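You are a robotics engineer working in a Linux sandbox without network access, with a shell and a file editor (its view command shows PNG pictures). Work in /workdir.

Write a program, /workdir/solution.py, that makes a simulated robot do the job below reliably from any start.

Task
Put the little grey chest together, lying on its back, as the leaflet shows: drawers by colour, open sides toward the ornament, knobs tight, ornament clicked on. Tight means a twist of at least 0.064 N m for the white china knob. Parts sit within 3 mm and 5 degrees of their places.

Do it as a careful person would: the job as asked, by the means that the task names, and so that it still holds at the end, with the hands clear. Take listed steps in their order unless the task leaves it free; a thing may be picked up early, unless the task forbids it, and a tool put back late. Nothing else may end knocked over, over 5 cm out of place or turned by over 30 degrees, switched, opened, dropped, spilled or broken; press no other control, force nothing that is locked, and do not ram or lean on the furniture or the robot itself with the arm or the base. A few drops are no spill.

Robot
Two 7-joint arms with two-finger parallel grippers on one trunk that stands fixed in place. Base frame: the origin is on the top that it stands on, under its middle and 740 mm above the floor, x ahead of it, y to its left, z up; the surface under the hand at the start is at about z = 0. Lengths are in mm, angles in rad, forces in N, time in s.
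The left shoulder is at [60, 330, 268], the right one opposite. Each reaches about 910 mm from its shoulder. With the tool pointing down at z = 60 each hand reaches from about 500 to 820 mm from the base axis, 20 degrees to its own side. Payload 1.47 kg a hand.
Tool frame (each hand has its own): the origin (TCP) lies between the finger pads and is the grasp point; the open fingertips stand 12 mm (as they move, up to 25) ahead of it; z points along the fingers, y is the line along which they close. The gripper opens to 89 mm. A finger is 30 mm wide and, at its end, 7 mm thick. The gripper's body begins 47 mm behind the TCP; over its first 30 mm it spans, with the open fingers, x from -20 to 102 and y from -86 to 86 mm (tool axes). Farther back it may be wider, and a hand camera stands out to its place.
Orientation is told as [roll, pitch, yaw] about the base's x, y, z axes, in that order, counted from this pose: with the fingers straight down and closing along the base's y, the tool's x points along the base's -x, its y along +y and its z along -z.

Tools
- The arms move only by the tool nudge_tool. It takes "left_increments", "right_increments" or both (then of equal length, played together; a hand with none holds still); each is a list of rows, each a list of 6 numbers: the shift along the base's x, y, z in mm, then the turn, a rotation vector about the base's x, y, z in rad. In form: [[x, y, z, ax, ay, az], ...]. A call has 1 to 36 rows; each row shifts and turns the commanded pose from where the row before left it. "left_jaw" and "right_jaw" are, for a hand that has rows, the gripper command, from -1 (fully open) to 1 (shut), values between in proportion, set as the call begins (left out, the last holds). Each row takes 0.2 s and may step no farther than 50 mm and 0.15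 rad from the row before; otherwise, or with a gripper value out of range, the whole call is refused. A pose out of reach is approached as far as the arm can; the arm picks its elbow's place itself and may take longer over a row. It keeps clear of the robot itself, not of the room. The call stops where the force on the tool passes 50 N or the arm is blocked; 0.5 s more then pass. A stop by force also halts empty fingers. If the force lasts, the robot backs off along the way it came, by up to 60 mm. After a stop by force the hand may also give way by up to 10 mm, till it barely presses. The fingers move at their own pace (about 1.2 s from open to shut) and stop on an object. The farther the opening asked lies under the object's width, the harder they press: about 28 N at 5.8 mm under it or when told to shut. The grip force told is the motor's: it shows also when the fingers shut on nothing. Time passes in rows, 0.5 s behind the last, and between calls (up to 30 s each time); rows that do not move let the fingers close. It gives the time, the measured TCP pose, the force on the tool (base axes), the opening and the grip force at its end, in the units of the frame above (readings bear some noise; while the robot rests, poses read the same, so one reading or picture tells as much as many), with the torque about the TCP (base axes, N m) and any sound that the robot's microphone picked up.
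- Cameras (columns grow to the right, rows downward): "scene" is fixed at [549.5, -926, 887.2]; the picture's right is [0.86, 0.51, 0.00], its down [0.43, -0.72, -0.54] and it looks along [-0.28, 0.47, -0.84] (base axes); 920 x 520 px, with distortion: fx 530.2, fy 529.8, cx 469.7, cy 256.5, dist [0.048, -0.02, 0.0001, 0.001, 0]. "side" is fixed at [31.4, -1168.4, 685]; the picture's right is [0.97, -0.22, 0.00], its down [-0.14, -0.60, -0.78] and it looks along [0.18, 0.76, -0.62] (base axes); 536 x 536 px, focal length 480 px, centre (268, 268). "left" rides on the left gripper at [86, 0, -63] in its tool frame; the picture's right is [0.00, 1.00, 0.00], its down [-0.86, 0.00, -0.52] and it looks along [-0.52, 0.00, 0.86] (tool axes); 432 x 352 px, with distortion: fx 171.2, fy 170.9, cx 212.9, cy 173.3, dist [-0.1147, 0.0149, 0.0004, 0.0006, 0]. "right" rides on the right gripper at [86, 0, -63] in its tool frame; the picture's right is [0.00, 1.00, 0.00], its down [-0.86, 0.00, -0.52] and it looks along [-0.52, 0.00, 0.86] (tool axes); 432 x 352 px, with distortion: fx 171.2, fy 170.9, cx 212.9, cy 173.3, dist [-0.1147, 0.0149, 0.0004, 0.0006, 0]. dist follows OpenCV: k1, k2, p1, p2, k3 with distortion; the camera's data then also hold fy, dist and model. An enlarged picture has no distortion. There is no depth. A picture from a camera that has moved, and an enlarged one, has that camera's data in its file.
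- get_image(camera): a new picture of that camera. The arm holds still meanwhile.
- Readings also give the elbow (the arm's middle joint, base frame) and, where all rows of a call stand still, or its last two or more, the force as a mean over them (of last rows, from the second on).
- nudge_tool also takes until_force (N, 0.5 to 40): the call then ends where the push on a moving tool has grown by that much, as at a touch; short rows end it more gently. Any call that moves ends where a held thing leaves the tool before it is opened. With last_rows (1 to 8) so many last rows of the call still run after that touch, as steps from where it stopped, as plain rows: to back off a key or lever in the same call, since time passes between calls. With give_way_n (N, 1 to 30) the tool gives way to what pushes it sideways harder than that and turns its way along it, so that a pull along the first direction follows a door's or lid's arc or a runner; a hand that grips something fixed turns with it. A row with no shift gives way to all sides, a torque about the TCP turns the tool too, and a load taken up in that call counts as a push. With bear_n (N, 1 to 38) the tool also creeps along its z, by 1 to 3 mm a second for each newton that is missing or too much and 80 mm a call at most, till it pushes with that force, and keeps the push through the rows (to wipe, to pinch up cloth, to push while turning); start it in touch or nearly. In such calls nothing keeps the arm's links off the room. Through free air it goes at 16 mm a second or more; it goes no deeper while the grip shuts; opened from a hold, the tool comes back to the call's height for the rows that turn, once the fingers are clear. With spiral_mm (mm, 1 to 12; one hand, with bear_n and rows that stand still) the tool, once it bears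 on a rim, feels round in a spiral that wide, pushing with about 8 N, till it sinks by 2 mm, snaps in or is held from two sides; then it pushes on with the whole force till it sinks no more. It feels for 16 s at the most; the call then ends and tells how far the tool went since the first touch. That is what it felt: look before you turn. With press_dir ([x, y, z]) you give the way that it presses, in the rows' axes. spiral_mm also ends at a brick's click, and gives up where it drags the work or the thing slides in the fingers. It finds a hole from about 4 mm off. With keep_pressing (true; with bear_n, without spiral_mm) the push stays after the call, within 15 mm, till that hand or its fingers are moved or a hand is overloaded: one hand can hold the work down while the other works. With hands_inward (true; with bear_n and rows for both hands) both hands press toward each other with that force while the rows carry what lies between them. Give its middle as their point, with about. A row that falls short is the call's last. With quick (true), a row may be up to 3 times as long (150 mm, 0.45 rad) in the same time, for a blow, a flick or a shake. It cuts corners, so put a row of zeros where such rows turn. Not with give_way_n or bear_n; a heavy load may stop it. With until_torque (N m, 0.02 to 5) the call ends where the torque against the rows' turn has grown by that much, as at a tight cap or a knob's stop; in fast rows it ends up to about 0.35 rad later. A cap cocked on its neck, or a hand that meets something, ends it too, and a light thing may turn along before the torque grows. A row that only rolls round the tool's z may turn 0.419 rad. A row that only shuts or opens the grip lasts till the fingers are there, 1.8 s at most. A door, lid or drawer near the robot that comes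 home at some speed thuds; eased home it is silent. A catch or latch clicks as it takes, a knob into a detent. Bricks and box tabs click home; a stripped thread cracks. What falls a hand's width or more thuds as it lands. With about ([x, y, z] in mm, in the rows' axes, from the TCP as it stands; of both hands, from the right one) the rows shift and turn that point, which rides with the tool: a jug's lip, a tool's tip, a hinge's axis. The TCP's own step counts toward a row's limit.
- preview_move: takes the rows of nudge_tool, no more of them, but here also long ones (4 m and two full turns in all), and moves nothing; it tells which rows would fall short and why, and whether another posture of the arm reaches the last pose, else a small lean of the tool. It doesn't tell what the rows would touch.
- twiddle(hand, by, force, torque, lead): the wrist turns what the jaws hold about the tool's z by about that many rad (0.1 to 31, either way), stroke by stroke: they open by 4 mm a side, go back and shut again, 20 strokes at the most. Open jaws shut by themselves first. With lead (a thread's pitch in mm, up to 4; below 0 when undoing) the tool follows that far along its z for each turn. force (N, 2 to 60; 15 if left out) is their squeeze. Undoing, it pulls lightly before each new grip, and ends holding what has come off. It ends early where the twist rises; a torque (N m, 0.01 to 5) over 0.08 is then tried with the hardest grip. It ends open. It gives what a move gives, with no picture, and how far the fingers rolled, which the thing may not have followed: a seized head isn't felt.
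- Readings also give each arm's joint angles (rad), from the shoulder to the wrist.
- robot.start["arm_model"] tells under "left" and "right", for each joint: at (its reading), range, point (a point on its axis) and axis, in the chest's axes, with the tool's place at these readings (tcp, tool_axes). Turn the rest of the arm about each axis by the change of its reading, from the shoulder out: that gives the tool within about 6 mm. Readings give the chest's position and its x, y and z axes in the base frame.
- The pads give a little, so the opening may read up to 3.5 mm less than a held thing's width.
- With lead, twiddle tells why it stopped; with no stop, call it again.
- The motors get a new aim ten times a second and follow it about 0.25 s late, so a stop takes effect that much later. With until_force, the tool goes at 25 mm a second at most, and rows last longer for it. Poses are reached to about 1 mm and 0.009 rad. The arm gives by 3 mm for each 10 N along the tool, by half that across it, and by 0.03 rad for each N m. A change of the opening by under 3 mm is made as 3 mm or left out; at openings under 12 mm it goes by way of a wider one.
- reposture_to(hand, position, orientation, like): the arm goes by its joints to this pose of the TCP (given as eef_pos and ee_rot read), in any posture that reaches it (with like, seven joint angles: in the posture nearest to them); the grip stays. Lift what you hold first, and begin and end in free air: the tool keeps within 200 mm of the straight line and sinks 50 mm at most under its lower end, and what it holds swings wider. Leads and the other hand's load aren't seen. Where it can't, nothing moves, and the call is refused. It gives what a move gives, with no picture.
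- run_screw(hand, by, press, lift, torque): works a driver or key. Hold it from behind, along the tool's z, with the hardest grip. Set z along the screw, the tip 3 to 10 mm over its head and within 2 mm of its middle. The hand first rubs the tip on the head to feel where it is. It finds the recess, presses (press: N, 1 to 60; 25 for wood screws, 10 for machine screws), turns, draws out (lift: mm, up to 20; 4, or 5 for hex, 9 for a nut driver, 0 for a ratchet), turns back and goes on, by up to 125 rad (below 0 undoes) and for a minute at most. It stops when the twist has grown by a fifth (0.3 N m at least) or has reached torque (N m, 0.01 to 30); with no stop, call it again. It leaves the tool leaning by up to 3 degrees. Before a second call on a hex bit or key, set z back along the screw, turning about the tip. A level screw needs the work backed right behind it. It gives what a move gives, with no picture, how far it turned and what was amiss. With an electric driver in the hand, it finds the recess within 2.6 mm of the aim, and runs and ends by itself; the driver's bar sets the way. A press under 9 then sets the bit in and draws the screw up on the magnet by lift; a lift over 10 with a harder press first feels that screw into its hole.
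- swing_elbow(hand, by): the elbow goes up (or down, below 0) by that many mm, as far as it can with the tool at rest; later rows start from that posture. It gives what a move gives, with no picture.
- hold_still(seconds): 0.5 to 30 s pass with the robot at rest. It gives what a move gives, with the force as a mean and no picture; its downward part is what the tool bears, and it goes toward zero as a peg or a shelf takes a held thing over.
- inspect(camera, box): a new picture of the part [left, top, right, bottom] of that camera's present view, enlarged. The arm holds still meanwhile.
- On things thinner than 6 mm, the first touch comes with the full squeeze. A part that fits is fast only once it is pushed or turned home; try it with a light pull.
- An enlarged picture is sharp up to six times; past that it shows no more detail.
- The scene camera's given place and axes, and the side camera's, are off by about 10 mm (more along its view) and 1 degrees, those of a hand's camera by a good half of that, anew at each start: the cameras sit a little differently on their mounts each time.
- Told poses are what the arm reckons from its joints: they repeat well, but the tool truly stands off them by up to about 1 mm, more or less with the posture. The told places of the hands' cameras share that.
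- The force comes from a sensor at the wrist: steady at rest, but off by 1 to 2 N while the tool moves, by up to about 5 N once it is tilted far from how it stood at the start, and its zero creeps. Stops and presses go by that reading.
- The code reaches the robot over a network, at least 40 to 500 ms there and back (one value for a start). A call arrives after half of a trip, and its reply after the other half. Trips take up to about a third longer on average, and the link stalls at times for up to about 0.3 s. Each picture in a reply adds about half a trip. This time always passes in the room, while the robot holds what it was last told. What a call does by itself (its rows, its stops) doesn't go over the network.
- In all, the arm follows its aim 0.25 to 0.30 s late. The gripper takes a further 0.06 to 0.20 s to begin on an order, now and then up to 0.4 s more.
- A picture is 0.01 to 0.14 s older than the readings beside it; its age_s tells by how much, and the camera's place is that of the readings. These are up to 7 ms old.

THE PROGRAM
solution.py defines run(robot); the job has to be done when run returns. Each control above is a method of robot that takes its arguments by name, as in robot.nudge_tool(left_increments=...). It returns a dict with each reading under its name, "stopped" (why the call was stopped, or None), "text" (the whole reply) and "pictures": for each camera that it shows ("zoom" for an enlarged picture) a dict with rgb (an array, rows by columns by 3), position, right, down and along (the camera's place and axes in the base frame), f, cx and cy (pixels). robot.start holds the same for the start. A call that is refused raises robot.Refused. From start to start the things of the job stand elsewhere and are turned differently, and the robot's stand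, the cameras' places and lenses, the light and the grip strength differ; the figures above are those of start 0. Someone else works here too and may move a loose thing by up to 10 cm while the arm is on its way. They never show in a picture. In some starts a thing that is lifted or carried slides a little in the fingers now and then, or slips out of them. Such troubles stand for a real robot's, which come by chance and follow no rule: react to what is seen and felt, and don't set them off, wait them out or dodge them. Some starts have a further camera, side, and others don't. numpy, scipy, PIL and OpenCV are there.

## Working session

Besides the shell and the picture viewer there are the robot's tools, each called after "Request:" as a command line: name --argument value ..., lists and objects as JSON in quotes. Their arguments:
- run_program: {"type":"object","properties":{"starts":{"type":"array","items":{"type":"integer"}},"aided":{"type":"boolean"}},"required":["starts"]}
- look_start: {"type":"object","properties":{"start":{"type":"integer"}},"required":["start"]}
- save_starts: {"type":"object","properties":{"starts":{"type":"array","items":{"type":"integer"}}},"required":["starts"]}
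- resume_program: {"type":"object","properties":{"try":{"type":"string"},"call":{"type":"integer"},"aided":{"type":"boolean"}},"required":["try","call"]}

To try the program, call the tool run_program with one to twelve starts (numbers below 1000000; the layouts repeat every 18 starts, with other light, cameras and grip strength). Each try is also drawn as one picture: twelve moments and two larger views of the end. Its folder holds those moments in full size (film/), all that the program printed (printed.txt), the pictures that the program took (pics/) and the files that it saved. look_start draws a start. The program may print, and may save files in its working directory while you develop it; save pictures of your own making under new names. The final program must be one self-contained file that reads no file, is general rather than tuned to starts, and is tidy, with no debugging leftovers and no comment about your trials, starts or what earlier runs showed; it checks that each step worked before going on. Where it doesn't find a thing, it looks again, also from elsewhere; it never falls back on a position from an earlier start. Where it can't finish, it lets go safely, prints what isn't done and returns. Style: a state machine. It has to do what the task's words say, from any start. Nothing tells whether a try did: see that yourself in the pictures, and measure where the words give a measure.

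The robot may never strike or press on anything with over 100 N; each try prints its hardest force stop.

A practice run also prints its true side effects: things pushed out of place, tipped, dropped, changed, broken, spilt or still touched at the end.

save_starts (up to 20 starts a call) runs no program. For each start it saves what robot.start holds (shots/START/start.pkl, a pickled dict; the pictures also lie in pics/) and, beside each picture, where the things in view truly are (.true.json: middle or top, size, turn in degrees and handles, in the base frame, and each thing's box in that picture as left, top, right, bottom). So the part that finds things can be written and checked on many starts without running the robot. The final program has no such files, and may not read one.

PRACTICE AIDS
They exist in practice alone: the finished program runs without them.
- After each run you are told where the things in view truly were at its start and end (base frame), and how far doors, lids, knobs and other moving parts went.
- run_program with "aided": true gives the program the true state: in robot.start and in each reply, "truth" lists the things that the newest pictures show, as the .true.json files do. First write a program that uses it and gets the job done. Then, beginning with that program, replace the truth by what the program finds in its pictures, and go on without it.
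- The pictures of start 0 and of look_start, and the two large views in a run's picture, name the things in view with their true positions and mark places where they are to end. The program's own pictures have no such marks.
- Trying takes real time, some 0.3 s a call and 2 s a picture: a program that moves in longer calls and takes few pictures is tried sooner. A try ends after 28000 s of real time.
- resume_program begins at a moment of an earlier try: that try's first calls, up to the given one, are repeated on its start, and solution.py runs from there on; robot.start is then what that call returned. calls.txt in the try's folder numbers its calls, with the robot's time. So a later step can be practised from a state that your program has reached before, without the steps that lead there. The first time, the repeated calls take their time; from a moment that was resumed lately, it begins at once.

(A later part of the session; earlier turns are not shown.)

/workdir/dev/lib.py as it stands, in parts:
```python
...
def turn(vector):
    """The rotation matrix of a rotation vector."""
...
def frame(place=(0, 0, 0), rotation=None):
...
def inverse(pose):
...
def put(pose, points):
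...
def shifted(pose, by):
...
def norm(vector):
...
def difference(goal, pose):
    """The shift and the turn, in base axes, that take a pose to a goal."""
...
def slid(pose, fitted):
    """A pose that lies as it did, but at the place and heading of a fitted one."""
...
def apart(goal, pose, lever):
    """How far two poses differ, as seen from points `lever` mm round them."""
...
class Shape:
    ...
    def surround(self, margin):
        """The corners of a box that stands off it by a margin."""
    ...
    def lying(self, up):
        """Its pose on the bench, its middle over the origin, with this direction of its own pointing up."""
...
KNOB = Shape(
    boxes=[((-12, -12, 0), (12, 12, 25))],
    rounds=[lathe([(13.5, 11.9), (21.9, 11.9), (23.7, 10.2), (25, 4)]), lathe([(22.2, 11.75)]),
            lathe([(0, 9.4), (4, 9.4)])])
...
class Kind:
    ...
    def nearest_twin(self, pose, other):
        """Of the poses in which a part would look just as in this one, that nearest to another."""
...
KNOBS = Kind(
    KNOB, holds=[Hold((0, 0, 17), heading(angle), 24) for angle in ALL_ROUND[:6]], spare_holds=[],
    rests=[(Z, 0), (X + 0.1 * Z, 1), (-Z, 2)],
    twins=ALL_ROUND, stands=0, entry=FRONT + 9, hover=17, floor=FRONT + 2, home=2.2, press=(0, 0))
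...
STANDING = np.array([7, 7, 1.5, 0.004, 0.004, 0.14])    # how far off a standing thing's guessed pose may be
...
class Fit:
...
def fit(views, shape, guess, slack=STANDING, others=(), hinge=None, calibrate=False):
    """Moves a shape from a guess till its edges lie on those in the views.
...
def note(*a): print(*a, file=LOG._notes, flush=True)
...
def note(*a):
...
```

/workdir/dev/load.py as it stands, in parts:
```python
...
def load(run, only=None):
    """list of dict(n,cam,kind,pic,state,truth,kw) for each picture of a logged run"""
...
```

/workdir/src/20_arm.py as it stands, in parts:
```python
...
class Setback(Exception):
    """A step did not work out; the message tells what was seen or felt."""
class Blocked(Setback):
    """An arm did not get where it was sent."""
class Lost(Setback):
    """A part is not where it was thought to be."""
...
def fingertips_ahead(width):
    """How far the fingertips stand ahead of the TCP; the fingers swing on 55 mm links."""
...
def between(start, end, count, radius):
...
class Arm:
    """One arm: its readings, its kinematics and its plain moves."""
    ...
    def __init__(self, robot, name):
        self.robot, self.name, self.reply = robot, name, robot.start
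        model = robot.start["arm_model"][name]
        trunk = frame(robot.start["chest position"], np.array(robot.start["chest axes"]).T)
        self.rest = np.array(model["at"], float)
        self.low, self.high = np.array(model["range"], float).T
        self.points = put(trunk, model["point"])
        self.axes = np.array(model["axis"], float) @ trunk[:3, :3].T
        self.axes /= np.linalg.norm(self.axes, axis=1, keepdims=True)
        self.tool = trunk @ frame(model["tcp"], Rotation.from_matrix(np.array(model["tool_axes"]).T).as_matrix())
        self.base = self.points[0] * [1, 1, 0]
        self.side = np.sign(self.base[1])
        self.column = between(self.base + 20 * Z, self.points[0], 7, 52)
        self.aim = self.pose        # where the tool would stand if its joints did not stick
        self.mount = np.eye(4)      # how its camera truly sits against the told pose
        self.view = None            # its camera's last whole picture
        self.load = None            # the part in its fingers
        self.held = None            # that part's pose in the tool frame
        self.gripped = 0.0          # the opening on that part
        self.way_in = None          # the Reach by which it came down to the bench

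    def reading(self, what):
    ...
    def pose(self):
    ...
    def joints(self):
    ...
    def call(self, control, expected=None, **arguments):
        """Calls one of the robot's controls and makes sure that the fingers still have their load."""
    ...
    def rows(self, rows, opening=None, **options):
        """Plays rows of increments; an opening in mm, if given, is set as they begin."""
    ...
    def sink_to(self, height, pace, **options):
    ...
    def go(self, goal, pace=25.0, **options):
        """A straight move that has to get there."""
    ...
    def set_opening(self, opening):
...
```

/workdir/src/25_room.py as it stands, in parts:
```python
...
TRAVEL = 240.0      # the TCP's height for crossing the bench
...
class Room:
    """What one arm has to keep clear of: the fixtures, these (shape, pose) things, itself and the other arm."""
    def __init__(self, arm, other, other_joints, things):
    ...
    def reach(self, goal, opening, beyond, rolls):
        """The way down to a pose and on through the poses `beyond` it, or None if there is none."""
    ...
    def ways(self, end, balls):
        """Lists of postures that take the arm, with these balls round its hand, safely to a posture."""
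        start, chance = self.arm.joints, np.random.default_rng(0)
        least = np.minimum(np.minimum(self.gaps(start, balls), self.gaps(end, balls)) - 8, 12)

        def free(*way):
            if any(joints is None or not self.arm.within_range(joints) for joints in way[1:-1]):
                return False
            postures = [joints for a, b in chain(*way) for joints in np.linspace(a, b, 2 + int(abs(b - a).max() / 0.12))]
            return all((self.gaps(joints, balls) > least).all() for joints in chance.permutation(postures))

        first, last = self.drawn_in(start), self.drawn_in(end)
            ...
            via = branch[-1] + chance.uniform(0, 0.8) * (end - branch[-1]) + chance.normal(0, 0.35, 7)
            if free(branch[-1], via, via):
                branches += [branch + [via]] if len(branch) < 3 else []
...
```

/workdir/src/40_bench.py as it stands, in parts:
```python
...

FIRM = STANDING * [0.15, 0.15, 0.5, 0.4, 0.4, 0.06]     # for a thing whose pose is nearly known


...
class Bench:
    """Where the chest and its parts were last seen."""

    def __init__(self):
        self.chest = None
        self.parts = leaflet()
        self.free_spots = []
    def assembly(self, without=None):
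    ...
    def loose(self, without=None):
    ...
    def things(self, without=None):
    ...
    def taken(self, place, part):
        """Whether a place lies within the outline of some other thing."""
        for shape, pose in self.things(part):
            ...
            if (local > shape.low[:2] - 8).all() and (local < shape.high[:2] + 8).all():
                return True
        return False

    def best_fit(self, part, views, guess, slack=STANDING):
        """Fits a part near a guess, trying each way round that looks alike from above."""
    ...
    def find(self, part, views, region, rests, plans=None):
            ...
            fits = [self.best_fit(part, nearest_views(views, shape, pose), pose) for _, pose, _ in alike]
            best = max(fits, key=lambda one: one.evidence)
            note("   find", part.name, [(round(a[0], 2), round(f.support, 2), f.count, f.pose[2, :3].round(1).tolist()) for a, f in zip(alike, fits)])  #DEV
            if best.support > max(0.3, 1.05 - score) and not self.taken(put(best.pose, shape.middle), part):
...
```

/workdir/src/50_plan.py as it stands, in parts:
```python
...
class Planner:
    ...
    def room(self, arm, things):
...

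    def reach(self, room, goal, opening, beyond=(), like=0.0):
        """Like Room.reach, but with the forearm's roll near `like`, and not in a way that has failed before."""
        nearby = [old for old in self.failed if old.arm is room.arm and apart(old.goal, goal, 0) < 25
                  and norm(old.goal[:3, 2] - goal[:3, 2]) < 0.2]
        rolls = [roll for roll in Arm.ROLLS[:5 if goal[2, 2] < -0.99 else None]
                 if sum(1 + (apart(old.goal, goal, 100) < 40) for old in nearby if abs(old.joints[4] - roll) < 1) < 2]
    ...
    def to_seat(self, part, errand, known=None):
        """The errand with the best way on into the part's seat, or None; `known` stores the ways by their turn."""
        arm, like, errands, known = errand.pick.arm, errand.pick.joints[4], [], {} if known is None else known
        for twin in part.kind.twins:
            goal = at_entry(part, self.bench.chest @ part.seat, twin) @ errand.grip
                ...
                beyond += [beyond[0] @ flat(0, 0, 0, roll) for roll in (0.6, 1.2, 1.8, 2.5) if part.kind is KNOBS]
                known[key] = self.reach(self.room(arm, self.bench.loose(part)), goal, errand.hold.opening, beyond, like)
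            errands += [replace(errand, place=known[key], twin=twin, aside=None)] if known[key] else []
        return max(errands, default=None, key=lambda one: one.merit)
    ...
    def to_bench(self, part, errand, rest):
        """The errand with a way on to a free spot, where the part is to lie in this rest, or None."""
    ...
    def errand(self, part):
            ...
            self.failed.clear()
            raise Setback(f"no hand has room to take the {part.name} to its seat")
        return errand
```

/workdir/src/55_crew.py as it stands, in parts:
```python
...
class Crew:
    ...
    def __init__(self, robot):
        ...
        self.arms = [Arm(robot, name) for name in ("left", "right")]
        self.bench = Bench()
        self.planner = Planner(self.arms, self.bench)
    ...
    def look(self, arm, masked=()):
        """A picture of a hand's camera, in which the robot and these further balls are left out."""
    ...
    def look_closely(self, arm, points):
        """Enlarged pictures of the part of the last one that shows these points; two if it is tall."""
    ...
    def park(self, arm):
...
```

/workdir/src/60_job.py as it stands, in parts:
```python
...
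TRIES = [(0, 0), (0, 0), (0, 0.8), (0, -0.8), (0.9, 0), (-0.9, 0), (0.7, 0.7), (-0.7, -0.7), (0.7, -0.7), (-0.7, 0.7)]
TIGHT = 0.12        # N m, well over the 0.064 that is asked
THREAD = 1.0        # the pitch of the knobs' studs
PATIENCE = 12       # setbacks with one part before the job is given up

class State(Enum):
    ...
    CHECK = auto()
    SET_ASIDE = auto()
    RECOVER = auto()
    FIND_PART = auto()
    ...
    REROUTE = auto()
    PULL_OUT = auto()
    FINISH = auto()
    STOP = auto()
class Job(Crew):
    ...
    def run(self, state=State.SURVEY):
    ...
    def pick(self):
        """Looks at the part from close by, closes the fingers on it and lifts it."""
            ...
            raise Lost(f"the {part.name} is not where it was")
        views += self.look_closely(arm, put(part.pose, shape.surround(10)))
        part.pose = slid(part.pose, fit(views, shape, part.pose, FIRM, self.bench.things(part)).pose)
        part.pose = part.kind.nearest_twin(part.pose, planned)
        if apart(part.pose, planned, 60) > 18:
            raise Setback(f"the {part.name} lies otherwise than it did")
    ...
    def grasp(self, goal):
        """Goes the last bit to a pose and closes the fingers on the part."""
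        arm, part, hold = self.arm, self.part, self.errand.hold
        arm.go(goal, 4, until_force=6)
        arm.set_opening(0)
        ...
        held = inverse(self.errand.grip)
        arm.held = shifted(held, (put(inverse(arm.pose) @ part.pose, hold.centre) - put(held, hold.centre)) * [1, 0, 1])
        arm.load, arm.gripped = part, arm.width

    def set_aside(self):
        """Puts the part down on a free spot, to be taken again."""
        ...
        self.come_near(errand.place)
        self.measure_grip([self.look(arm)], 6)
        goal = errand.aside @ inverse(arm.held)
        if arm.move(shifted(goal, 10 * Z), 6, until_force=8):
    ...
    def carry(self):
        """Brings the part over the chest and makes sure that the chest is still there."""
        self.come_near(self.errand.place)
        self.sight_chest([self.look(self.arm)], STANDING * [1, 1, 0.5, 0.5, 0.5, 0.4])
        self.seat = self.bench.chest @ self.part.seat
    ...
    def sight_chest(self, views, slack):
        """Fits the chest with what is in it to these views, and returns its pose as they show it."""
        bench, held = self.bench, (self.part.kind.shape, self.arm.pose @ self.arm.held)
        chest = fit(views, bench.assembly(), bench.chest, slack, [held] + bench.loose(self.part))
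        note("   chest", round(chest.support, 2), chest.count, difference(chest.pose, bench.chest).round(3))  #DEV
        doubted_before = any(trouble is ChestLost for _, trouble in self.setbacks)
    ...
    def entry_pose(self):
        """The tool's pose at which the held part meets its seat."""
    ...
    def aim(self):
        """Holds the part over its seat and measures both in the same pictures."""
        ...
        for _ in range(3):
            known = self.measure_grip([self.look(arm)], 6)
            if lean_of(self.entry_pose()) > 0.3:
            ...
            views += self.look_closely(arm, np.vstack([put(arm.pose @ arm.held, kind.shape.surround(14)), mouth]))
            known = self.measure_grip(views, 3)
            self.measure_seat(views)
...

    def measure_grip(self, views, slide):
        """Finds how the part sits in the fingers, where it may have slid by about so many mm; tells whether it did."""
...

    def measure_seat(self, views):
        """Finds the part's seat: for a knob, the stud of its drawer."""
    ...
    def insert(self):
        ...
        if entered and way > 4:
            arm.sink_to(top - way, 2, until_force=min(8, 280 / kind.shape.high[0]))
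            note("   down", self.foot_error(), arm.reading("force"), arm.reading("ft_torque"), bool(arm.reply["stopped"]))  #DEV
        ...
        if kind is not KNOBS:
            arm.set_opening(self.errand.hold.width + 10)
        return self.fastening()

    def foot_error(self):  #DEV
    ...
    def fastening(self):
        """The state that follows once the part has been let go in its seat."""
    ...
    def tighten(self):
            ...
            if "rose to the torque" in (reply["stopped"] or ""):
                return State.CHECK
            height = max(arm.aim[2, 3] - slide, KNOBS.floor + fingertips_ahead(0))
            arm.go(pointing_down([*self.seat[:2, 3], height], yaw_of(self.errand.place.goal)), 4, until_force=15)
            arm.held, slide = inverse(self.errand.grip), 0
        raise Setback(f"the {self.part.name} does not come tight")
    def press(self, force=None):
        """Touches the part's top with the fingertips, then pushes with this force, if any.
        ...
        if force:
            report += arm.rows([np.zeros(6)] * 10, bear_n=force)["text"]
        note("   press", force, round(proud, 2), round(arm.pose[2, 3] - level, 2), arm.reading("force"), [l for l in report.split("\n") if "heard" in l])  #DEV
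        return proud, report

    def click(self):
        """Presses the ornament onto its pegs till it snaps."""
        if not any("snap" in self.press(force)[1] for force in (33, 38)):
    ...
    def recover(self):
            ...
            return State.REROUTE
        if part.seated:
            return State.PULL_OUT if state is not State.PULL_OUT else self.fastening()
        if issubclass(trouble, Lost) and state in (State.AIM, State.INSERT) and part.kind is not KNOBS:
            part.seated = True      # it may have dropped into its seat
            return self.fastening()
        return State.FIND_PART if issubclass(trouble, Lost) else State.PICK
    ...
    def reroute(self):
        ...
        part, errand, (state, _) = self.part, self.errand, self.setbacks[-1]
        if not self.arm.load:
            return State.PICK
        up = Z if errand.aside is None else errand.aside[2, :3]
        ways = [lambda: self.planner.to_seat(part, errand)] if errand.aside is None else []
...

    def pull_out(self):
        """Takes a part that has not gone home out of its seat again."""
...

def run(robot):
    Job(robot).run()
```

```bash
cd /workdir && python - <<'EOF'
from dev.ed import *
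sub('25_room.py','for joints in way[1:-1]):','for joints in way[1:]):','if free(branch[-1], via, via):','if free(branch[-1], via):')

# bases, upright prior
sub('40_bench.py','''    def __init__(self):
        self.chest = None
''','''    def __init__(self, bases):
        self.bases = bases
        self.chest = None
''','''        """Whether a place lies within the outline of some other thing."""''','''        """Whether a place lies within the outline of some other thing or of an arm's base."""''',
'''                return True
        return False

    def best_fit''','''                return True
        return any(norm((place - base)[:2]) < 80 for base in self.bases)

    def best_fit''',
'''            best = max(fits, key=lambda one: one.evidence)
''','''            best = max(fits, key=lambda one: one.evidence + 0.06 * one.count * (one.pose[2, 2] > 0.99))
''')
sub('55_crew.py','self.bench = Bench()','self.bench = Bench([arm.base for arm in self.arms])')

# planner
sub('50_plan.py','''    def reach(self, room, goal, opening, beyond=(), like=0.0):
        """Like Room.reach, but with the forearm's roll near `like`, and not in a way that has failed before."""
''','''    def reach(self, room, goal, opening, beyond=(), like=0.0, rolls=Arm.ROLLS):
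        """Like Room.reach, but with the forearm's roll near `like`, and not in a way that has failed before."""
''','''        rolls = [roll for roll in Arm.ROLLS[:5 if goal[2, 2] < -0.99 else None]''','''        rolls = [roll for roll in rolls[:5 if goal[2, 2] < -0.99 else None]''',
'''        arm, like, errands, known = errand.pick.arm, errand.pick.joints[4], [], {} if known is None else known
''','''        room, like = self.room(errand.pick.arm, self.bench.loose(part)), errand.pick.joints[4]
        errands, known = [], {} if known is None else known
        rolls = Arm.ROLLS[:3 if part.kind is KNOBS else None]       # rolled over, the wrist has no room to screw
''','''                known[key] = self.reach(self.room(arm, self.bench.loose(part)), goal, errand.hold.opening, beyond, like)
''','''                known[key] = self.reach(room, goal, errand.hold.opening, beyond, like, rolls)
''','''raise Setback(f"no hand has room''','''raise Lost(f"no hand has room''')

sub('20_arm.py','''        self.held = None            # that part's pose in the tool frame
''','''        self.taken = None           # that part's pose in the tool frame as it was taken
        self.held = None            # and as it was last measured
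''')

sub('60_job.py','''    SET_ASIDE = auto()
''','''    SET_ASIDE = auto()
''','''    PULL_OUT = auto()
''','''    REVISIT = auto()
    PULL_OUT = auto()
''',
'''TIGHT = 0.12 ''','''# How a part may have shifted in the fingers: the slack, its swing about the pads, and by what support that has to win.
SHIFTS = [((2.1, 2.1, 0.3, 0.001, 0.002, 0.004), 0, 0), ((2.1, 2.1, 6, 0.001, 0.004, 0.004), 0, 0.05),
          *(((6, 0.5, 6, 0.001, 0.04, 0.004), swing, 0.15 + abs(swing)) for swing in (0, -0.1, 0.1))]
TIGHT = 0.12 ''',
'''        views += self.look_closely(arm, put(part.pose, shape.surround(10)))
        part.pose = slid(part.pose, fit(views, shape, part.pose, FIRM, self.bench.things(part)).pose)
        part.pose = part.kind.nearest_twin(part.pose, planned)
''','''        views += self.look_closely(arm, put(part.pose, shape.surround(14)))
        seen = self.bench.best_fit(part, views, part.pose, STANDING * [1, 1, 0.3, 1, 1, 0.3])
        seen = fit(views, shape, seen.pose, FIRM, self.bench.things(part))
        note("   close", round(seen.support, 2), seen.count, difference(seen.pose, part.pose).round(3))  #DEV
        if seen.support < 0.5:
            raise Lost(f"what lies there does not look like the {part.name}")
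        part.pose = part.kind.nearest_twin(slid(part.pose, seen.pose), planned)
''',
'''        arm.held = shifted(held, (put(inverse(arm.pose) @ part.pose, hold.centre) - put(held, hold.centre)) * [1, 0, 1])
        arm.load, arm.gripped = part, arm.width
''','''        held = shifted(held, (put(inverse(arm.pose) @ part.pose, hold.centre) - put(held, hold.centre)) * [1, 0, 1])
        arm.load, arm.gripped, arm.taken, arm.held = part, arm.width, held, held
''',
'self.measure_grip([self.look(arm)], 6)\n        goal','self.measure_grip([self.look(arm)])\n        goal',
'known = self.measure_grip([self.look(arm)], 6)','known = self.measure_grip([self.look(arm)])',
'known = self.measure_grip(views, 3)','known = self.measure_grip(views)',
'''        bench, held = self.bench, (self.part.kind.shape, self.arm.pose @ self.arm.held)
        chest = fit(views, bench.assembly(), bench.chest, slack, [held] + bench.loose(self.part))
''','''        arm, bench = self.arm, self.bench
        held = [(self.part.kind.shape, arm.pose @ arm.held)] if arm.load else []
        chest = fit(views, bench.assembly(), bench.chest, slack, held + bench.loose(self.part))
''',
'until_force=min(8, 280 / kind.shape.high[0]))','until_force=6)',
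'''            arm.set_opening(self.errand.hold.width + 10)
        return self.fastening()
''','''            self.let_go()
        return self.fastening()

    def let_go(self):
        self.arm.load = None
        self.arm.set_opening(self.errand.hold.width + 10)
''',
'''                return State.CHECK
            height''','''                return State.CHECK
            if reply["stopped"]:
                raise Blocked(f"the screwing stopped: {reply['stopped']}")
            height''',
'''            report += arm.rows([np.zeros(6)] * 10, bear_n=force)["text"]
        note("   press", force, round(proud, 2), round(arm.pose[2, 3] - level, 2), arm.reading("force"), [l for l in report.split("\\n") if "heard" in l])  #DEV
''','''            report += arm.rows([np.zeros(6)] * 10, bear_n=force)["text"]
        note("   press", force, round(proud, 2), round(arm.pose[2, 3] - level, 2), arm.reading("force"), [l for l in report.split("\\n") if "heard" in l])  #DEV
        if force:
            arm.sink_to(arm.aim[2, 3] + 4 + SAG * force, 5)
''',
'''PATIENCE = 12 ''','''SAG = 0.3           # mm by which an arm gives for each newton along the tool
PATIENCE = 12 ''',
'''        if part.seated:
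            return State.PULL_OUT if state is not State.PULL_OUT else self.fastening()
''','''        if part.seated:
            if trouble is not Setback:
                self.planner.failed.append(self.errand.place)
            return State.PULL_OUT if trouble is Setback and state is not State.PULL_OUT else State.REVISIT
''',
'''        if not self.arm.load:
            return State.PICK
        up''','''        if not self.arm.load:
            return State.REVISIT if part.seated else State.PICK
        up''')

between('60_job.py','    def measure_grip(','    def measure_seat(','''    def measure_grip(self, views):
        """Finds how the part sits in the fingers, and tells whether it could be made out there."""
        arm, shape, fits = self.arm, self.part.kind.shape, []
        pads = arm.pose @ frame(Z * (fingertips_ahead(arm.width) - 6))
        for slack, swing, lead in SHIFTS[:None if len(shape.lines) else 2]:
            guess = pads @ frame(rotation=turn(Y * swing)) @ inverse(pads) @ arm.pose
            found = fit(views, shape, guess @ (arm.taken if lead < 0.1 else arm.held), np.array(slack), hinge=pads)
            doubt = lead * (0.2 if self.tries % 3 == 2 else 2 if fits and apart(found.pose, fits[0][1].pose, 60) < 3 else 1)
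            fits.append((found.support - doubt, found))
        best = max(fits, key=lambda one: one[0])[1]
        note("   held", [f[1] is best for f in fits].index(True), np.array([f[1].support for f in fits]).round(2), best.count, difference(inverse(arm.pose) @ fits[0][1].pose, arm.taken).round(3), difference(inverse(arm.pose) @ (fits[1][1] if best is fits[0][1] else best).pose, arm.taken).round(3))  #DEV
        if best.support > 0.35:
            arm.held = inverse(arm.pose) @ best.pose
        return best.support > 0.35

''')
between('60_job.py','    def pull_out(','def run(robot)','''    def straddle(self):
        """Feels for the part in its seat, and returns the pose in which the open fingers would have it between them."""
        arm, part = self.arm, self.part
        if self.press()[0] < -4:
            part.seated = False
            raise Lost(f"the {part.name} is not in its seat")
        goal, arm.held = part.pose @ self.errand.grip, inverse(self.errand.grip)
        arm.sink_to(arm.pose[2, 3] + 8, 4)
        self.let_go()
        arm.go(shifted(goal, Z * (arm.aim[2, 3] - goal[2, 3])), 6, until_force=15)
        goal[2, 3] = max(goal[2, 3], part.kind.floor + fingertips_ahead(self.errand.hold.width))
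        return goal

    def revisit(self):
        """Comes back, in another posture if need be, to a part that has been let go in its seat."""
        self.let_go()
        self.errand = self.planner.to_seat(self.part, self.errand) or self.errand
        self.carry()
        if self.part.kind is KNOBS:
            self.arm.go(self.straddle(), 4, until_force=6)
        return self.fastening()

    def pull_out(self):
        """Takes a part that has not gone home out of its seat again."""
        arm, part, kind, goal = self.arm, self.part, self.part.kind, self.straddle()
        if kind is KNOBS:
            arm.go(goal, 4, until_force=6)
            for _ in range(2):
                if arm.call("twiddle", hand=arm.name, by=-22, lead=-THREAD)["stopped"]:
                    break
            goal, part.pose = arm.aim, arm.aim @ inverse(self.errand.grip)
        self.grasp(goal)
        if not arm.sink_to(self.entry_pose()[2, 3] + kind.hover, 3, until_force=12):
            self.let_go()
            raise Setback(f"the {part.name} holds fast")
        part.seated = False
        self.tries += 1
        return State.AIM

    def finish(self):
        """Puts down whatever is still held and takes the hands away."""
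        arm, part = self.arm, self.part
        if arm and arm.load:
            with suppress(Setback, self.robot.Refused):
                self.errand = self.planner.to_bench(part, self.errand, part.kind.shape.lying(Z)) or self.errand
                if self.errand.aside is not None:
                    self.set_aside()
        if arm and arm.load:
            arm.load = None
            arm.sink_to(0, 4, until_force=4)
        if arm and part:
            self.let_go()
            arm.sink_to(max(arm.aim[2, 3], TRAVEL), 20)
            arm.way_in = None
        for arm in self.arms:
            self.park(arm)
        return State.STOP


''')
EOF
python dev/build.py lib && cat > dev/t31.py <<'EOF'
from t23 import *
K=pickle.load(open('/tmp/K.pkl','rb'))
class P: kind=KNOBS
B=Bench([]); B.parts=[]
for r,V,p,c in K:
    out=[]
    for off in ((0,0),(6,-5),(-7,4)):
        g=shifted(p,[*off,0]); s=B.best_fit(P,V,g,STANDING*[1,1,.3,1,1,.3]); s=fit(V,KNOB,s.pose,FIRM); out.append(np.r_[s.pose[:2,3]-c[:2],s.support])
    print(r,(p[:2,3]-c[:2]).round(1),*out)
EOF
cd dev && python t31.py
```

```text
1792 lines
40 [ 0.8 -1.3] [ 0.7 -1.2  0.9] [ 0.7 -1.2  0.9] [ 0.7  -1.2   0.91]
40 [0.3 0.2] [0.27 0.34 0.87] [0.27 0.32 0.87] [0.27 0.34 0.87]
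40 [ 7.2 -1.4] [ 0.52 -0.6   0.95] [2.76 2.   0.52] [ 0.52 -0.6   0.95]
40 [1.4 2.1] [ 1.46 -0.39  0.92] [ 1.46 -0.39  0.92] [ 1.45 -0.44  0.93]
40 [ 0.2 -0.9] [ 0.05 -1.07  0.95] [2.3  1.13 0.47] [ 0.08 -1.04  0.94]
40 [-0.4 -1.2] [-0.44 -1.11  0.86] [-0.44 -1.11  0.86] [-0.44 -1.11  0.86]
40 [ 8.5 -4.2] [ 1.99 -0.57  0.86] [ 5.23 -2.36  0.36] [ 1.99 -0.57  0.86]
48 [-1.   0.8] [-0.96  0.96  0.87] [-0.96  0.81  0.89] [-0.96  0.96  0.87]
48 [-1.5  1.1] [-1.48  1.13  0.94] [-1.48  0.98  0.94] [-1.48  1.13  0.94]
48 [-0.9  0. ] [-0.98  0.11  0.96] [-0.98  0.11  0.96] [-0.98  0.11  0.96]
48 [0.5 0.3] [0.48 0.16 0.94] [0.39 1.66 0.54] [2.42 3.21 0.47]
48 [-0.7  0.2] [-0.76 -0.07  0.92] [-0.76 -0.07  0.92] [-0.53  2.95  0.43]
48 [-3.2 -1. ] [-2.54 -1.1   0.94] [-2.5  -1.11  0.94] [-2.63 -1.1   0.93]
48 [-0.4  0.7] [-0.52  0.85  0.88] [-0.52  0.85  0.88] [-0.52  0.85  0.88]
37 [ 0.  -1.4] [-0.12 -1.38  0.95] [-0.12 -1.38  0.95] [-0.12 -1.38  0.95]
37 [-1.8 -1.1] [-1.86 -1.2   0.92] [-1.86 -1.2   0.91] [-1.86 -1.2   0.92]
37 [-0.3 -0.3] [-0.36 -0.18  0.96] [-0.36 -0.19  0.96] [-0.5  -2.01  0.54]
37 [-1.9  0.9] [-2.05  1.09  0.89] [-2.05  1.09  0.89] [-2.05  1.1   0.89]
37 [-0.4 -1.1] [-0.39 -1.06  0.93] [-0.39 -1.06  0.93] [-0.39 -1.06  0.93]
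37 [-1.5  0.4] [-1.45  0.41  0.9 ] [-1.45  0.41  0.89] [-1.46  0.4   0.89]
37 [ 0.4 -0.2] [ 0.34 -0.23  0.96] [ 0.34 -0.24  0.96] [-0.21 -1.89  0.62]
37 [-0.2 -0.5] [-0.23 -0.65  0.91] [-0.23 -0.64  0.91] [-0.23 -0.65  0.91]
39 [-0.7 -0.7] [-0.92 -0.74  0.93] [-0.92 -0.74  0.93] [-0.92 -0.74  0.93]
39 [-1.3  0.1] [-1.37  0.26  0.89] [-1.36  0.25  0.88] [-1.36  0.25  0.88]
39 [-1.1  0.2] [-1.42  0.39  0.94] [-1.42  0.39  0.94] [-1.43  0.39  0.94]
39 [-1.7  0.7] [-1.68  0.68  0.92] [-1.75  0.56  0.92] [-3.12 -2.33  0.64]
39 [ 0.1 -0.1] [-0.2  -0.22  0.9 ] [1.38 1.24 0.44] [-0.2  -0.22  0.91]
39 [-1.4 -0.5] [-1.38 -0.64  0.94] [-1.38 -0.64  0.94] [-1.38 -0.64  0.94]
```

```bash
cd /workdir && cat > dev/t31.py <<'EOF'
from t23 import *
K=pickle.load(open('/tmp/K.pkl','rb'))
class P: kind=KNOBS
B=Bench([]); B.parts=[]
bad=0;n=0
for r,V,p,c in K:
    out=[]
    for off in ((0,0),(6,-5),(-7,4),(5,6)):
        g=shifted(p,[*off,0])
        for _ in range(2): g=B.best_fit(P,V,g,STANDING*[1,1,.3,1,1,.3]).pose
        s=fit(V,KNOB,g,FIRM); out.append(np.r_[s.pose[:2,3]-c[:2],s.support]); n+=1
        if s.support<.8: bad+=1; print(r,off,(p[:2,3]-c[:2]).round(1),out[-1])
print(bad,n)
EOF
cd dev && python t31.py; cat t9.py; cat t10.py
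```

```text
40 (5, 6) [ 8.5 -4.2] [10.2   7.63  0.43]
1 112
from t5 import *
from util import _R
N=[]
lib.note=lambda *a: N.append(a)
for run in SURVEYS[int(sys.argv[1])::2]:
    es,V,TT=views(run); t=time.time()
    B=Bench(); B.find_chest(V); plans={}
    s=run[-2:]+' '; low={}
    for p in B.parts:
        if not B.find(p,V,TABLE,p.kind.all_rests()[:1],plans): s+=f'MISSING {p.name} '; continue
        a=N[-1][2][0]; k=p.name.split()[-1]; low[k]=min(low.get(k,(9,9)),(a[0],a[1]),key=sum)
        if p.kind is not ORNAMENTS:
            tt,d=near(TT,{'white':'knob','wood':'divider'}.get(p.colour,p.colour),p.pose)
            if d>6: s+=f'OFF {p.name} {d:.0f} '
            if p.kind is DRAWERS and abs(wrap(yaw_of(p.pose)-np.radians(tt['yaw'])))>.1: s+=f'YAW {p.name} '
    B.map_free_spots(V); s+=f'{low} t{time.time()-t:.0f}'
    pickle.dump((B.chest,[p.pose for p in B.parts],B.free_spots,es[0]['start']),open(run+'/bench.pkl','wb'))
    print(s.replace('np.float64',''),flush=True)
from t5 import *
from util import _R
for run in SURVEYS[int(sys.argv[1])::2]:
    B=Bench(); B.chest,poses,B.free_spots,start=pickle.load(open(run+'/bench.pkl','rb'))
    for p,q in zip(B.parts,poses): p.pose=q
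    arms=[Arm(_R(start),n) for n in('left','right')]; PL=Planner(arms,B); t=time.time()
    s=f'{run[-2:]} ({B.chest[0,3]:.0f},{B.chest[1,3]:.0f}) '
    def ways(arm,a,b,part,held):
        arm.reply=dict(start); arm.reply[arm.name+'_joint angles']=a
        balls=hand_balls(40)
        if held is not None: balls=np.vstack([balls,np.c_[put(held,part.kind.shape.corners),np.zeros(8)]])
        w=next(PL.room(arm,B.things(part)).ways(b,balls),None)
        return 'X' if w is None else '' if len(w)==1 else 'v'
    at={a:PL.parked[a] for a in arms}
    for p in B.parts:
        for _ in range(2):
            try: e=PL.errand(p)
            except Setback as x: s+=f'[NONE {p.name} {p.pose[:2,3].round()}] '; break
            a=e.pick.arm; w=ways(a,at[a],e.pick.joints,p,None)+ways(a,e.pick.joints,e.place.joints,p,inverse(e.grip)); at={x:PL.parked[x] for x in arms}; at[a]=e.place.joints
            f=lambda r: f'{r.merit:.0f}'+('*' if abs(r.joints[4])>2 else '' if r.joints[4]==0 else "'")
            s+=a.name[0]+f(e.pick)+'/'+f(e.place)+w
            if e.aside is None: s+=' '; break
            s+=f'[{p.pose[0,3]:.0f},{p.pose[1,3]:.0f} l{lean_of(e.pick.goal):.2f}]>'; p.pose=e.aside
        p.seated=True
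    print(s,f't{time.time()-t:.0f}',flush=True)
```

```bash
cd /workdir && python - <<'EOF'
from dev.ed import *
sub('60_job.py','''        seen = self.bench.best_fit(part, views, part.pose, STANDING * [1, 1, 0.3, 1, 1, 0.3])
        seen = fit(views, shape, seen.pose, FIRM, self.bench.things(part))
''','''        seen = Fit(part.pose)
        for slack in (NEARLY, NEARLY, FIRM):
            seen = fit(views, shape, seen.pose, slack, self.bench.things(part))
''','if seen.support < 0.5:','if seen.support < 0.55:')
sub('40_bench.py','''FIRM = STANDING * [0.15, 0.15, 0.5, 0.4, 0.4, 0.06]     # for a thing whose pose is nearly known
''','''NEARLY = STANDING * [1, 1, 0.3, 0.5, 0.5, 0.4]          # for a thing that has been seen before
FIRM = STANDING * [0.15, 0.15, 0.5, 0.4, 0.4, 0.06]     # for a thing whose pose is all but known
''')
sub('60_job.py','self.sight_chest([self.look(self.arm)], STANDING * [1, 1, 0.5, 0.5, 0.5, 0.4])','self.sight_chest([self.look(self.arm)], NEARLY)')
EOF
python dev/build.py lib; sed -i 's/B=Bench()/B=Bench([np.array([60,330,0.]),np.array([60,-330,0.])])/' dev/t9.py dev/t10.py; cd dev; export OMP_NUM_THREADS=1; (python t9.py 0 > /tmp/a0; python t10.py 0 >> /tmp/a0) 2>&1 & (python t9.py 1 > /tmp/a1; python t10.py 1 >> /tmp/a1) 2>&1; wait; cut -c1-260 /tmp/a0 /tmp/a1
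```

```text
1794 lines
Traceback (most recent call last):
  File "/workdir/dev/t10.py", line 17, in <module>
    try: e=PL.errand(p)
           ~~~~~~~~~^^^
  File "/workdir/dev/lib.py", line 1202, in errand
    errand = self.straight(part, part.pose)
  File "/workdir/dev/lib.py", line 1157, in straight
    for arm in self.arms if pose[2, 2] > 0.99 else ():
                            ~~~~^^^^^^
TypeError: 'NoneType' object is not subscriptable
18 {'divider': (0.65, 0.82), 'drawer': (0.78, 0.69), 'knob': (0.76, 0.81), 'ornament': (0.81, 0.91)} t26
20 {'divider': (0.52, 0.7), 'drawer': (0.69, 0.9), 'knob': (0.85, 0.67), 'ornament': (0.83, 0.97)} t25
22 {'divider': (0.63, 0.86), 'drawer': (0.76, 0.84), 'knob': (0.72, 0.78), 'ornament': (0.8, 0.99)} t22
24 {'divider': (0.66, 0.83), 'drawer': (0.67, 0.61), 'knob': (0.84, 0.79), 'ornament': (0.73, 0.77)} t22
26 {'divider': (0.46, 0.77), 'drawer': (0.72, 0.86), 'knob': (0.76, 0.67), 'ornament': (0.83, 0.89)} t25
28 {'divider': (0.52, 0.82), 'drawer': (0.74, 0.88), 'knob': (0.76, 0.77), 'ornament': (0.79, 0.93)} t26
30 OFF long divider 8 OFF right short divider 9 OFF left short divider 8 OFF yellow drawer's knob 8 OFF pink drawer's knob 520 MISSING purple drawer's knob MISSING blue drawer's knob MISSING teal drawer's knob {'divider': (0.5, 0.67), 'drawer': (0.68, 0.87), '
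32 {'divider': (0.54, 0.85), 'drawer': (0.69, 0.89), 'knob': (0.76, 0.81), 'ornament': (0.7, 0.84)} t26
34 {'divider': (0.63, 0.8), 'drawer': (0.7, 0.86), 'knob': (0.72, 0.77), 'ornament': (0.82, 0.92)} t28
18 (371,-373) r21/28 r21/28 r28/28 r21/28 l20'/26'v[102,-208 l0.30]>r28/28 r28/28 r28/28 r12*/28 r-6/28 r28/28 r28/28 r28/28[141,-430 l0.55]>r28/28 r28/28 r28/28 r28/28 r28/28  t12
20 (289,209) r21/28v r21/28 r28/28 l28/28 l28/28[140,471 l0.30]>r28/28 l24/15*vv l28/28 l28/28 l3/13 l28/28 l28/28 r28/28 l28/28v l28/28 r28/28 l28/28v  t10
22 (322,-251) r21/28 r21/28 r28/28 r28/28 l26'/28v[112,-217 l0.30]>r28/28 l28/28v[429,-93 l0.00]>r28/28 l28/28v[345,-40 l0.00]>r28/27 l28/28vv l28/28 r28/28 r28/25[185,-365 l0.80]>r28/28 r28/28[219,-493 l0.30]>r28/28 r28/28 r15*/28 r28/28 r28/28  t17
24 (320,-399) r21/28 r21/28 r28/28 r28/4 l28/28v[221,-240 l0.00]>r28/28 r28/28 r28/9* l28/28v[106,-172 l0.00]>r28/28 r17/28 r28/15 r28/28 r28/28 r28/3 r28/28 r28/28[120,-463 l0.55]>r28/28 r28/28  t10
26 (324,-245) r21/28 r21/28 r28/28 l28/28v l21/25v r27/28 l28/28v r28/28 r28/28 r12/28[152,-386 l0.55]>l28/28v r28/28 r28/28[166,-452 l0.55]>r28/28 r28/28 r15*/28 r28/28[273,-404 l0.30]>r28/28 r28/28  t15
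28 (310,32) r21/28 r21/28 r28/28 l28/28 r28/28 l26/28v l28/28 l20/28 l-3/28 r28/28[89,-46 l0.30]>l28/28v l28/28 l28/28 l28/28 r28/28 r15*/28vv r28/28  t12
19 {'divider': (0.59, 0.74), 'drawer': (0.71, 0.84), 'knob': (0.82, 0.72), 'ornament': (0.77, 0.94)} t26
21 {'divider': (0.63, 0.73), 'drawer': (0.73, 0.86), 'knob': (0.84, 0.74), 'ornament': (0.79, 0.94)} t26
23 {'divider': (0.61, 0.74), 'drawer': (0.74, 0.82), 'knob': (0.76, 0.79), 'ornament': (0.82, 0.95)} t21
25 {'divider': (0.57, 0.71), 'drawer': (0.68, 0.85), 'knob': (0.71, 0.65), 'ornament': (0.8, 0.97)} t22
27 {'divider': (0.6, 0.76), 'drawer': (0.69, 0.91), 'knob': (0.85, 0.77), 'ornament': (0.8, 0.94)} t26
29 {'divider': (0.59, 0.8), 'drawer': (0.7, 0.87), 'knob': (0.73, 0.75), 'ornament': (0.74, 0.91)} t26
31 {'divider': (0.57, 0.86), 'drawer': (0.76, 0.88), 'knob': (0.81, 0.79), 'ornament': (0.8, 0.9)} t26
33 {'divider': (0.63, 0.58), 'drawer': (0.72, 0.93), 'knob': (0.85, 0.73), 'ornament': (0.77, 0.89)} t27
35 {'divider': (0.55, 0.79), 'drawer': (0.77, 0.77), 'knob': (0.87, 0.74), 'ornament': (0.71, 0.93)} t28
19 (289,203) r20/28v r21/28 r28/28 l28/28 l15*/15* l24/28v l28/28 l17/28 l28/15*v l28/28 l28/28 r24'/26'vv[45,111 l0.30]>l28/28v l20/28 r26'/26'[92,219 l0.30]>l28/28v r28/28 r16/28  t13
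21 (270,201) r21/28 r21/28 r28/28 l28/28 l25/28[219,373 l0.55]>r28/28 l28/28v l28/28 l10*/15*v l28/15*vv l28/28 l25/28 l28/28 l28/28 r27/28 r28/28vv l24/28v[158,-236 l0.30]>l28/28  t11
23 (289,28) r21/28 r21/28 r28/28 l28/28 r28/28v l23/28v l28/28 l28/10[215,329 l0.80]>r27/28 l28/28v l28/28 l28/28 l28/28 l28/28 r28/28 l28/28v[193,-319 l0.30]>l28/28 l28/28  t14
25 (354,123) r21/28 r21/28 r28/28 l25/28 l28/28[192,323 l0.80]>l28/28 l28/28 l28/28[275,346 l0.30]>l28/28 l28/28[179,441 l0.55]>l28/28 l27/28 l28/28 l28/28 l28/28 l28/28 l28/28 l28/28 l25/28  t11
27 (310,-23) r21/28 r21/28 r28/28 r27/28 r12/28 l28/28v r28/28v r28/28 l28/28 l28/28 r15*/28 l28/28v l28/28 l28/28 l28/28 r15*/28v  t7
29 (320,86) r21/28 r21/28 r28/28 l28/28 r28/28 l27/28v l21/28 r21/28v l24/28v r28/28 l28/28v l28/28 r28/28 l28/28v r6*/28 r28/28[159,-414 l0.55]>r28/28  t6
31 (263,-243) r21/10 r21/-2 r28/27 r28/25 r28/28 l28/28v l14/21 l28/28v l28/28 r21/28 r28/28 r28/28[264,-431 l0.30]>r28/28 r9/23'[148,-386 l0.55]>l28/21v r13/28[62,-426 l0.55]>l28/28v r28/28 r28/28  t13
33 (307,-65) r22/28 r21/28 r28/28 r28/28 l28/28v l28/28 r28/28 r28/28 l1/28v r12*/28 l21/28v l28/28 l28/28[217,-331 l0.30]>r28/28v l28/28v l28/28 r18/28  t16
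35 (389,50) r21/28 r21/28 r28/28 l19/28 r28/28 l23/28v l28/28 r28/28v[203,284 l0.30]>r28/28 l17/27v l28/28 r28/28 l28/28v l28/28 l28/28 l28/28 r16/-1*[68,-233 l0.80]>l28/28v  t9
```

```bash
cd /workdir && cat > dev/p_up.py <<'EOF'
def probe(job,state):
    job.bench.bases=[a.base for a in job.arms]
    job.run(state)
EOF
grep -n 'NEXT teal drawer.s knob' runs/020_start{48,39,37}/notes.txt; python dev/build.py dev dev/p_up.py 020_start39:625:NEXT; ls runs | tail -8
```

```text
runs/020_start48/notes.txt:359:[2012s n672 c672 r2256] NEXT teal drawer's knob
runs/020_start39/notes.txt:337:[2080s n627 c625 r2317] NEXT teal drawer's knob
runs/020_start37/notes.txt:387:[2182s n708 c708 r2498] NEXT teal drawer's knob
1854 lines
018_start46
018_start53
019_start0
019_start3
020_start37
020_start39
020_start40
020_start48
```

Request:
resume_program --try "020_start39" --call 625 --aided true

```text
start 39: the program ran to its end; ended at 1857 s after 77 calls; force stops 0; side effects: none; picture: runs/021_start39/film.png
truly, at the start (base frame, mm): little grey chest middle [278.0, 201.0, 39.0], turned -89.0 degrees; long divider middle [427.0, -65.0, 41.0], turned -91.0 degrees; short divider middle [347.0, -63.0, 41.0], turned -91.0 degrees; short divider middle [387.0, -64.0, 41.0], turned -91.0 degrees; small pink drawer middle [392.0, 397.0, 40.0], turned -108.0 degrees; small yellow drawer middle [219.0, 372.0, 40.0], turned -137.0 degrees; small green drawer middle [314.0, 534.0, 40.0], turned -54.0 degrees; small teal drawer middle [442.0, 522.0, 40.0], turned 84.0 degrees; small blue drawer middle [141.0, 477.0, 40.0], turned 159.0 degrees; small purple drawer middle [307.0, 429.0, 40.0], turned -110.0 degrees; white china knob middle [112.0,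 138.0, 13.0], turned 155.0 degrees; white china knob middle [216.0, 46.0, 13.0], turned -72.0 degrees; white china knob middle [151.0, -115.0, 13.0], turned 29.0 degrees; white china knob middle [412.0, 156.0, 13.0], turned -105.0 degrees; white china knob middle [270.0, 24.0, 13.0], turned 4.0 degrees; white china knob middle [261.0, -117.0, 13.0], turned 5.0 degrees
truly, at the end (base frame, mm): little grey chest middle [278.0, 198.0, 39.0], turned -89.0 degrees; long divider middle [271.0, 197.0, 38.0], turned -89.0 degrees; short divider middle [271.0, 230.0, 38.0], turned 1.0 degrees; short divider middle [272.0, 165.0, 38.0], turned 1.0 degrees; small pink drawer middle [298.0, 263.0, 45.0], turned -89.0 degrees; small yellow drawer middle [299.0, 198.0, 45.0], turned -88.0 degrees; small green drawer middle [301.0, 133.0, 45.0], turned -88.0 degrees; small teal drawer middle [241.0, 261.0, 45.0], turned -88.0 degrees; small blue drawer middle [243.0, 197.0, 45.0], turned -89.0 degrees; small purple drawer middle [245.0, 132.0, 45.0], turned -88.0 degrees; white china knob middle [243.0, 273.0, 88.0], turned 51.0 degrees; white china knob middle [188.0, 163.0, 13.0], turned -89.0 degrees; white china knob middle [243.0, 197.0, 88.0], turned 60.0 degrees; white china knob middle [301.0, 133.0, 88.0], turned -102.0 degrees; white china knob middle [267.0, 252.0, 87.0], turned -167.0 degrees; white china knob middle [299.0, 198.0, 88.0], turned 37.0 degrees
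The chest is put together.
real time 121 calls 77
```

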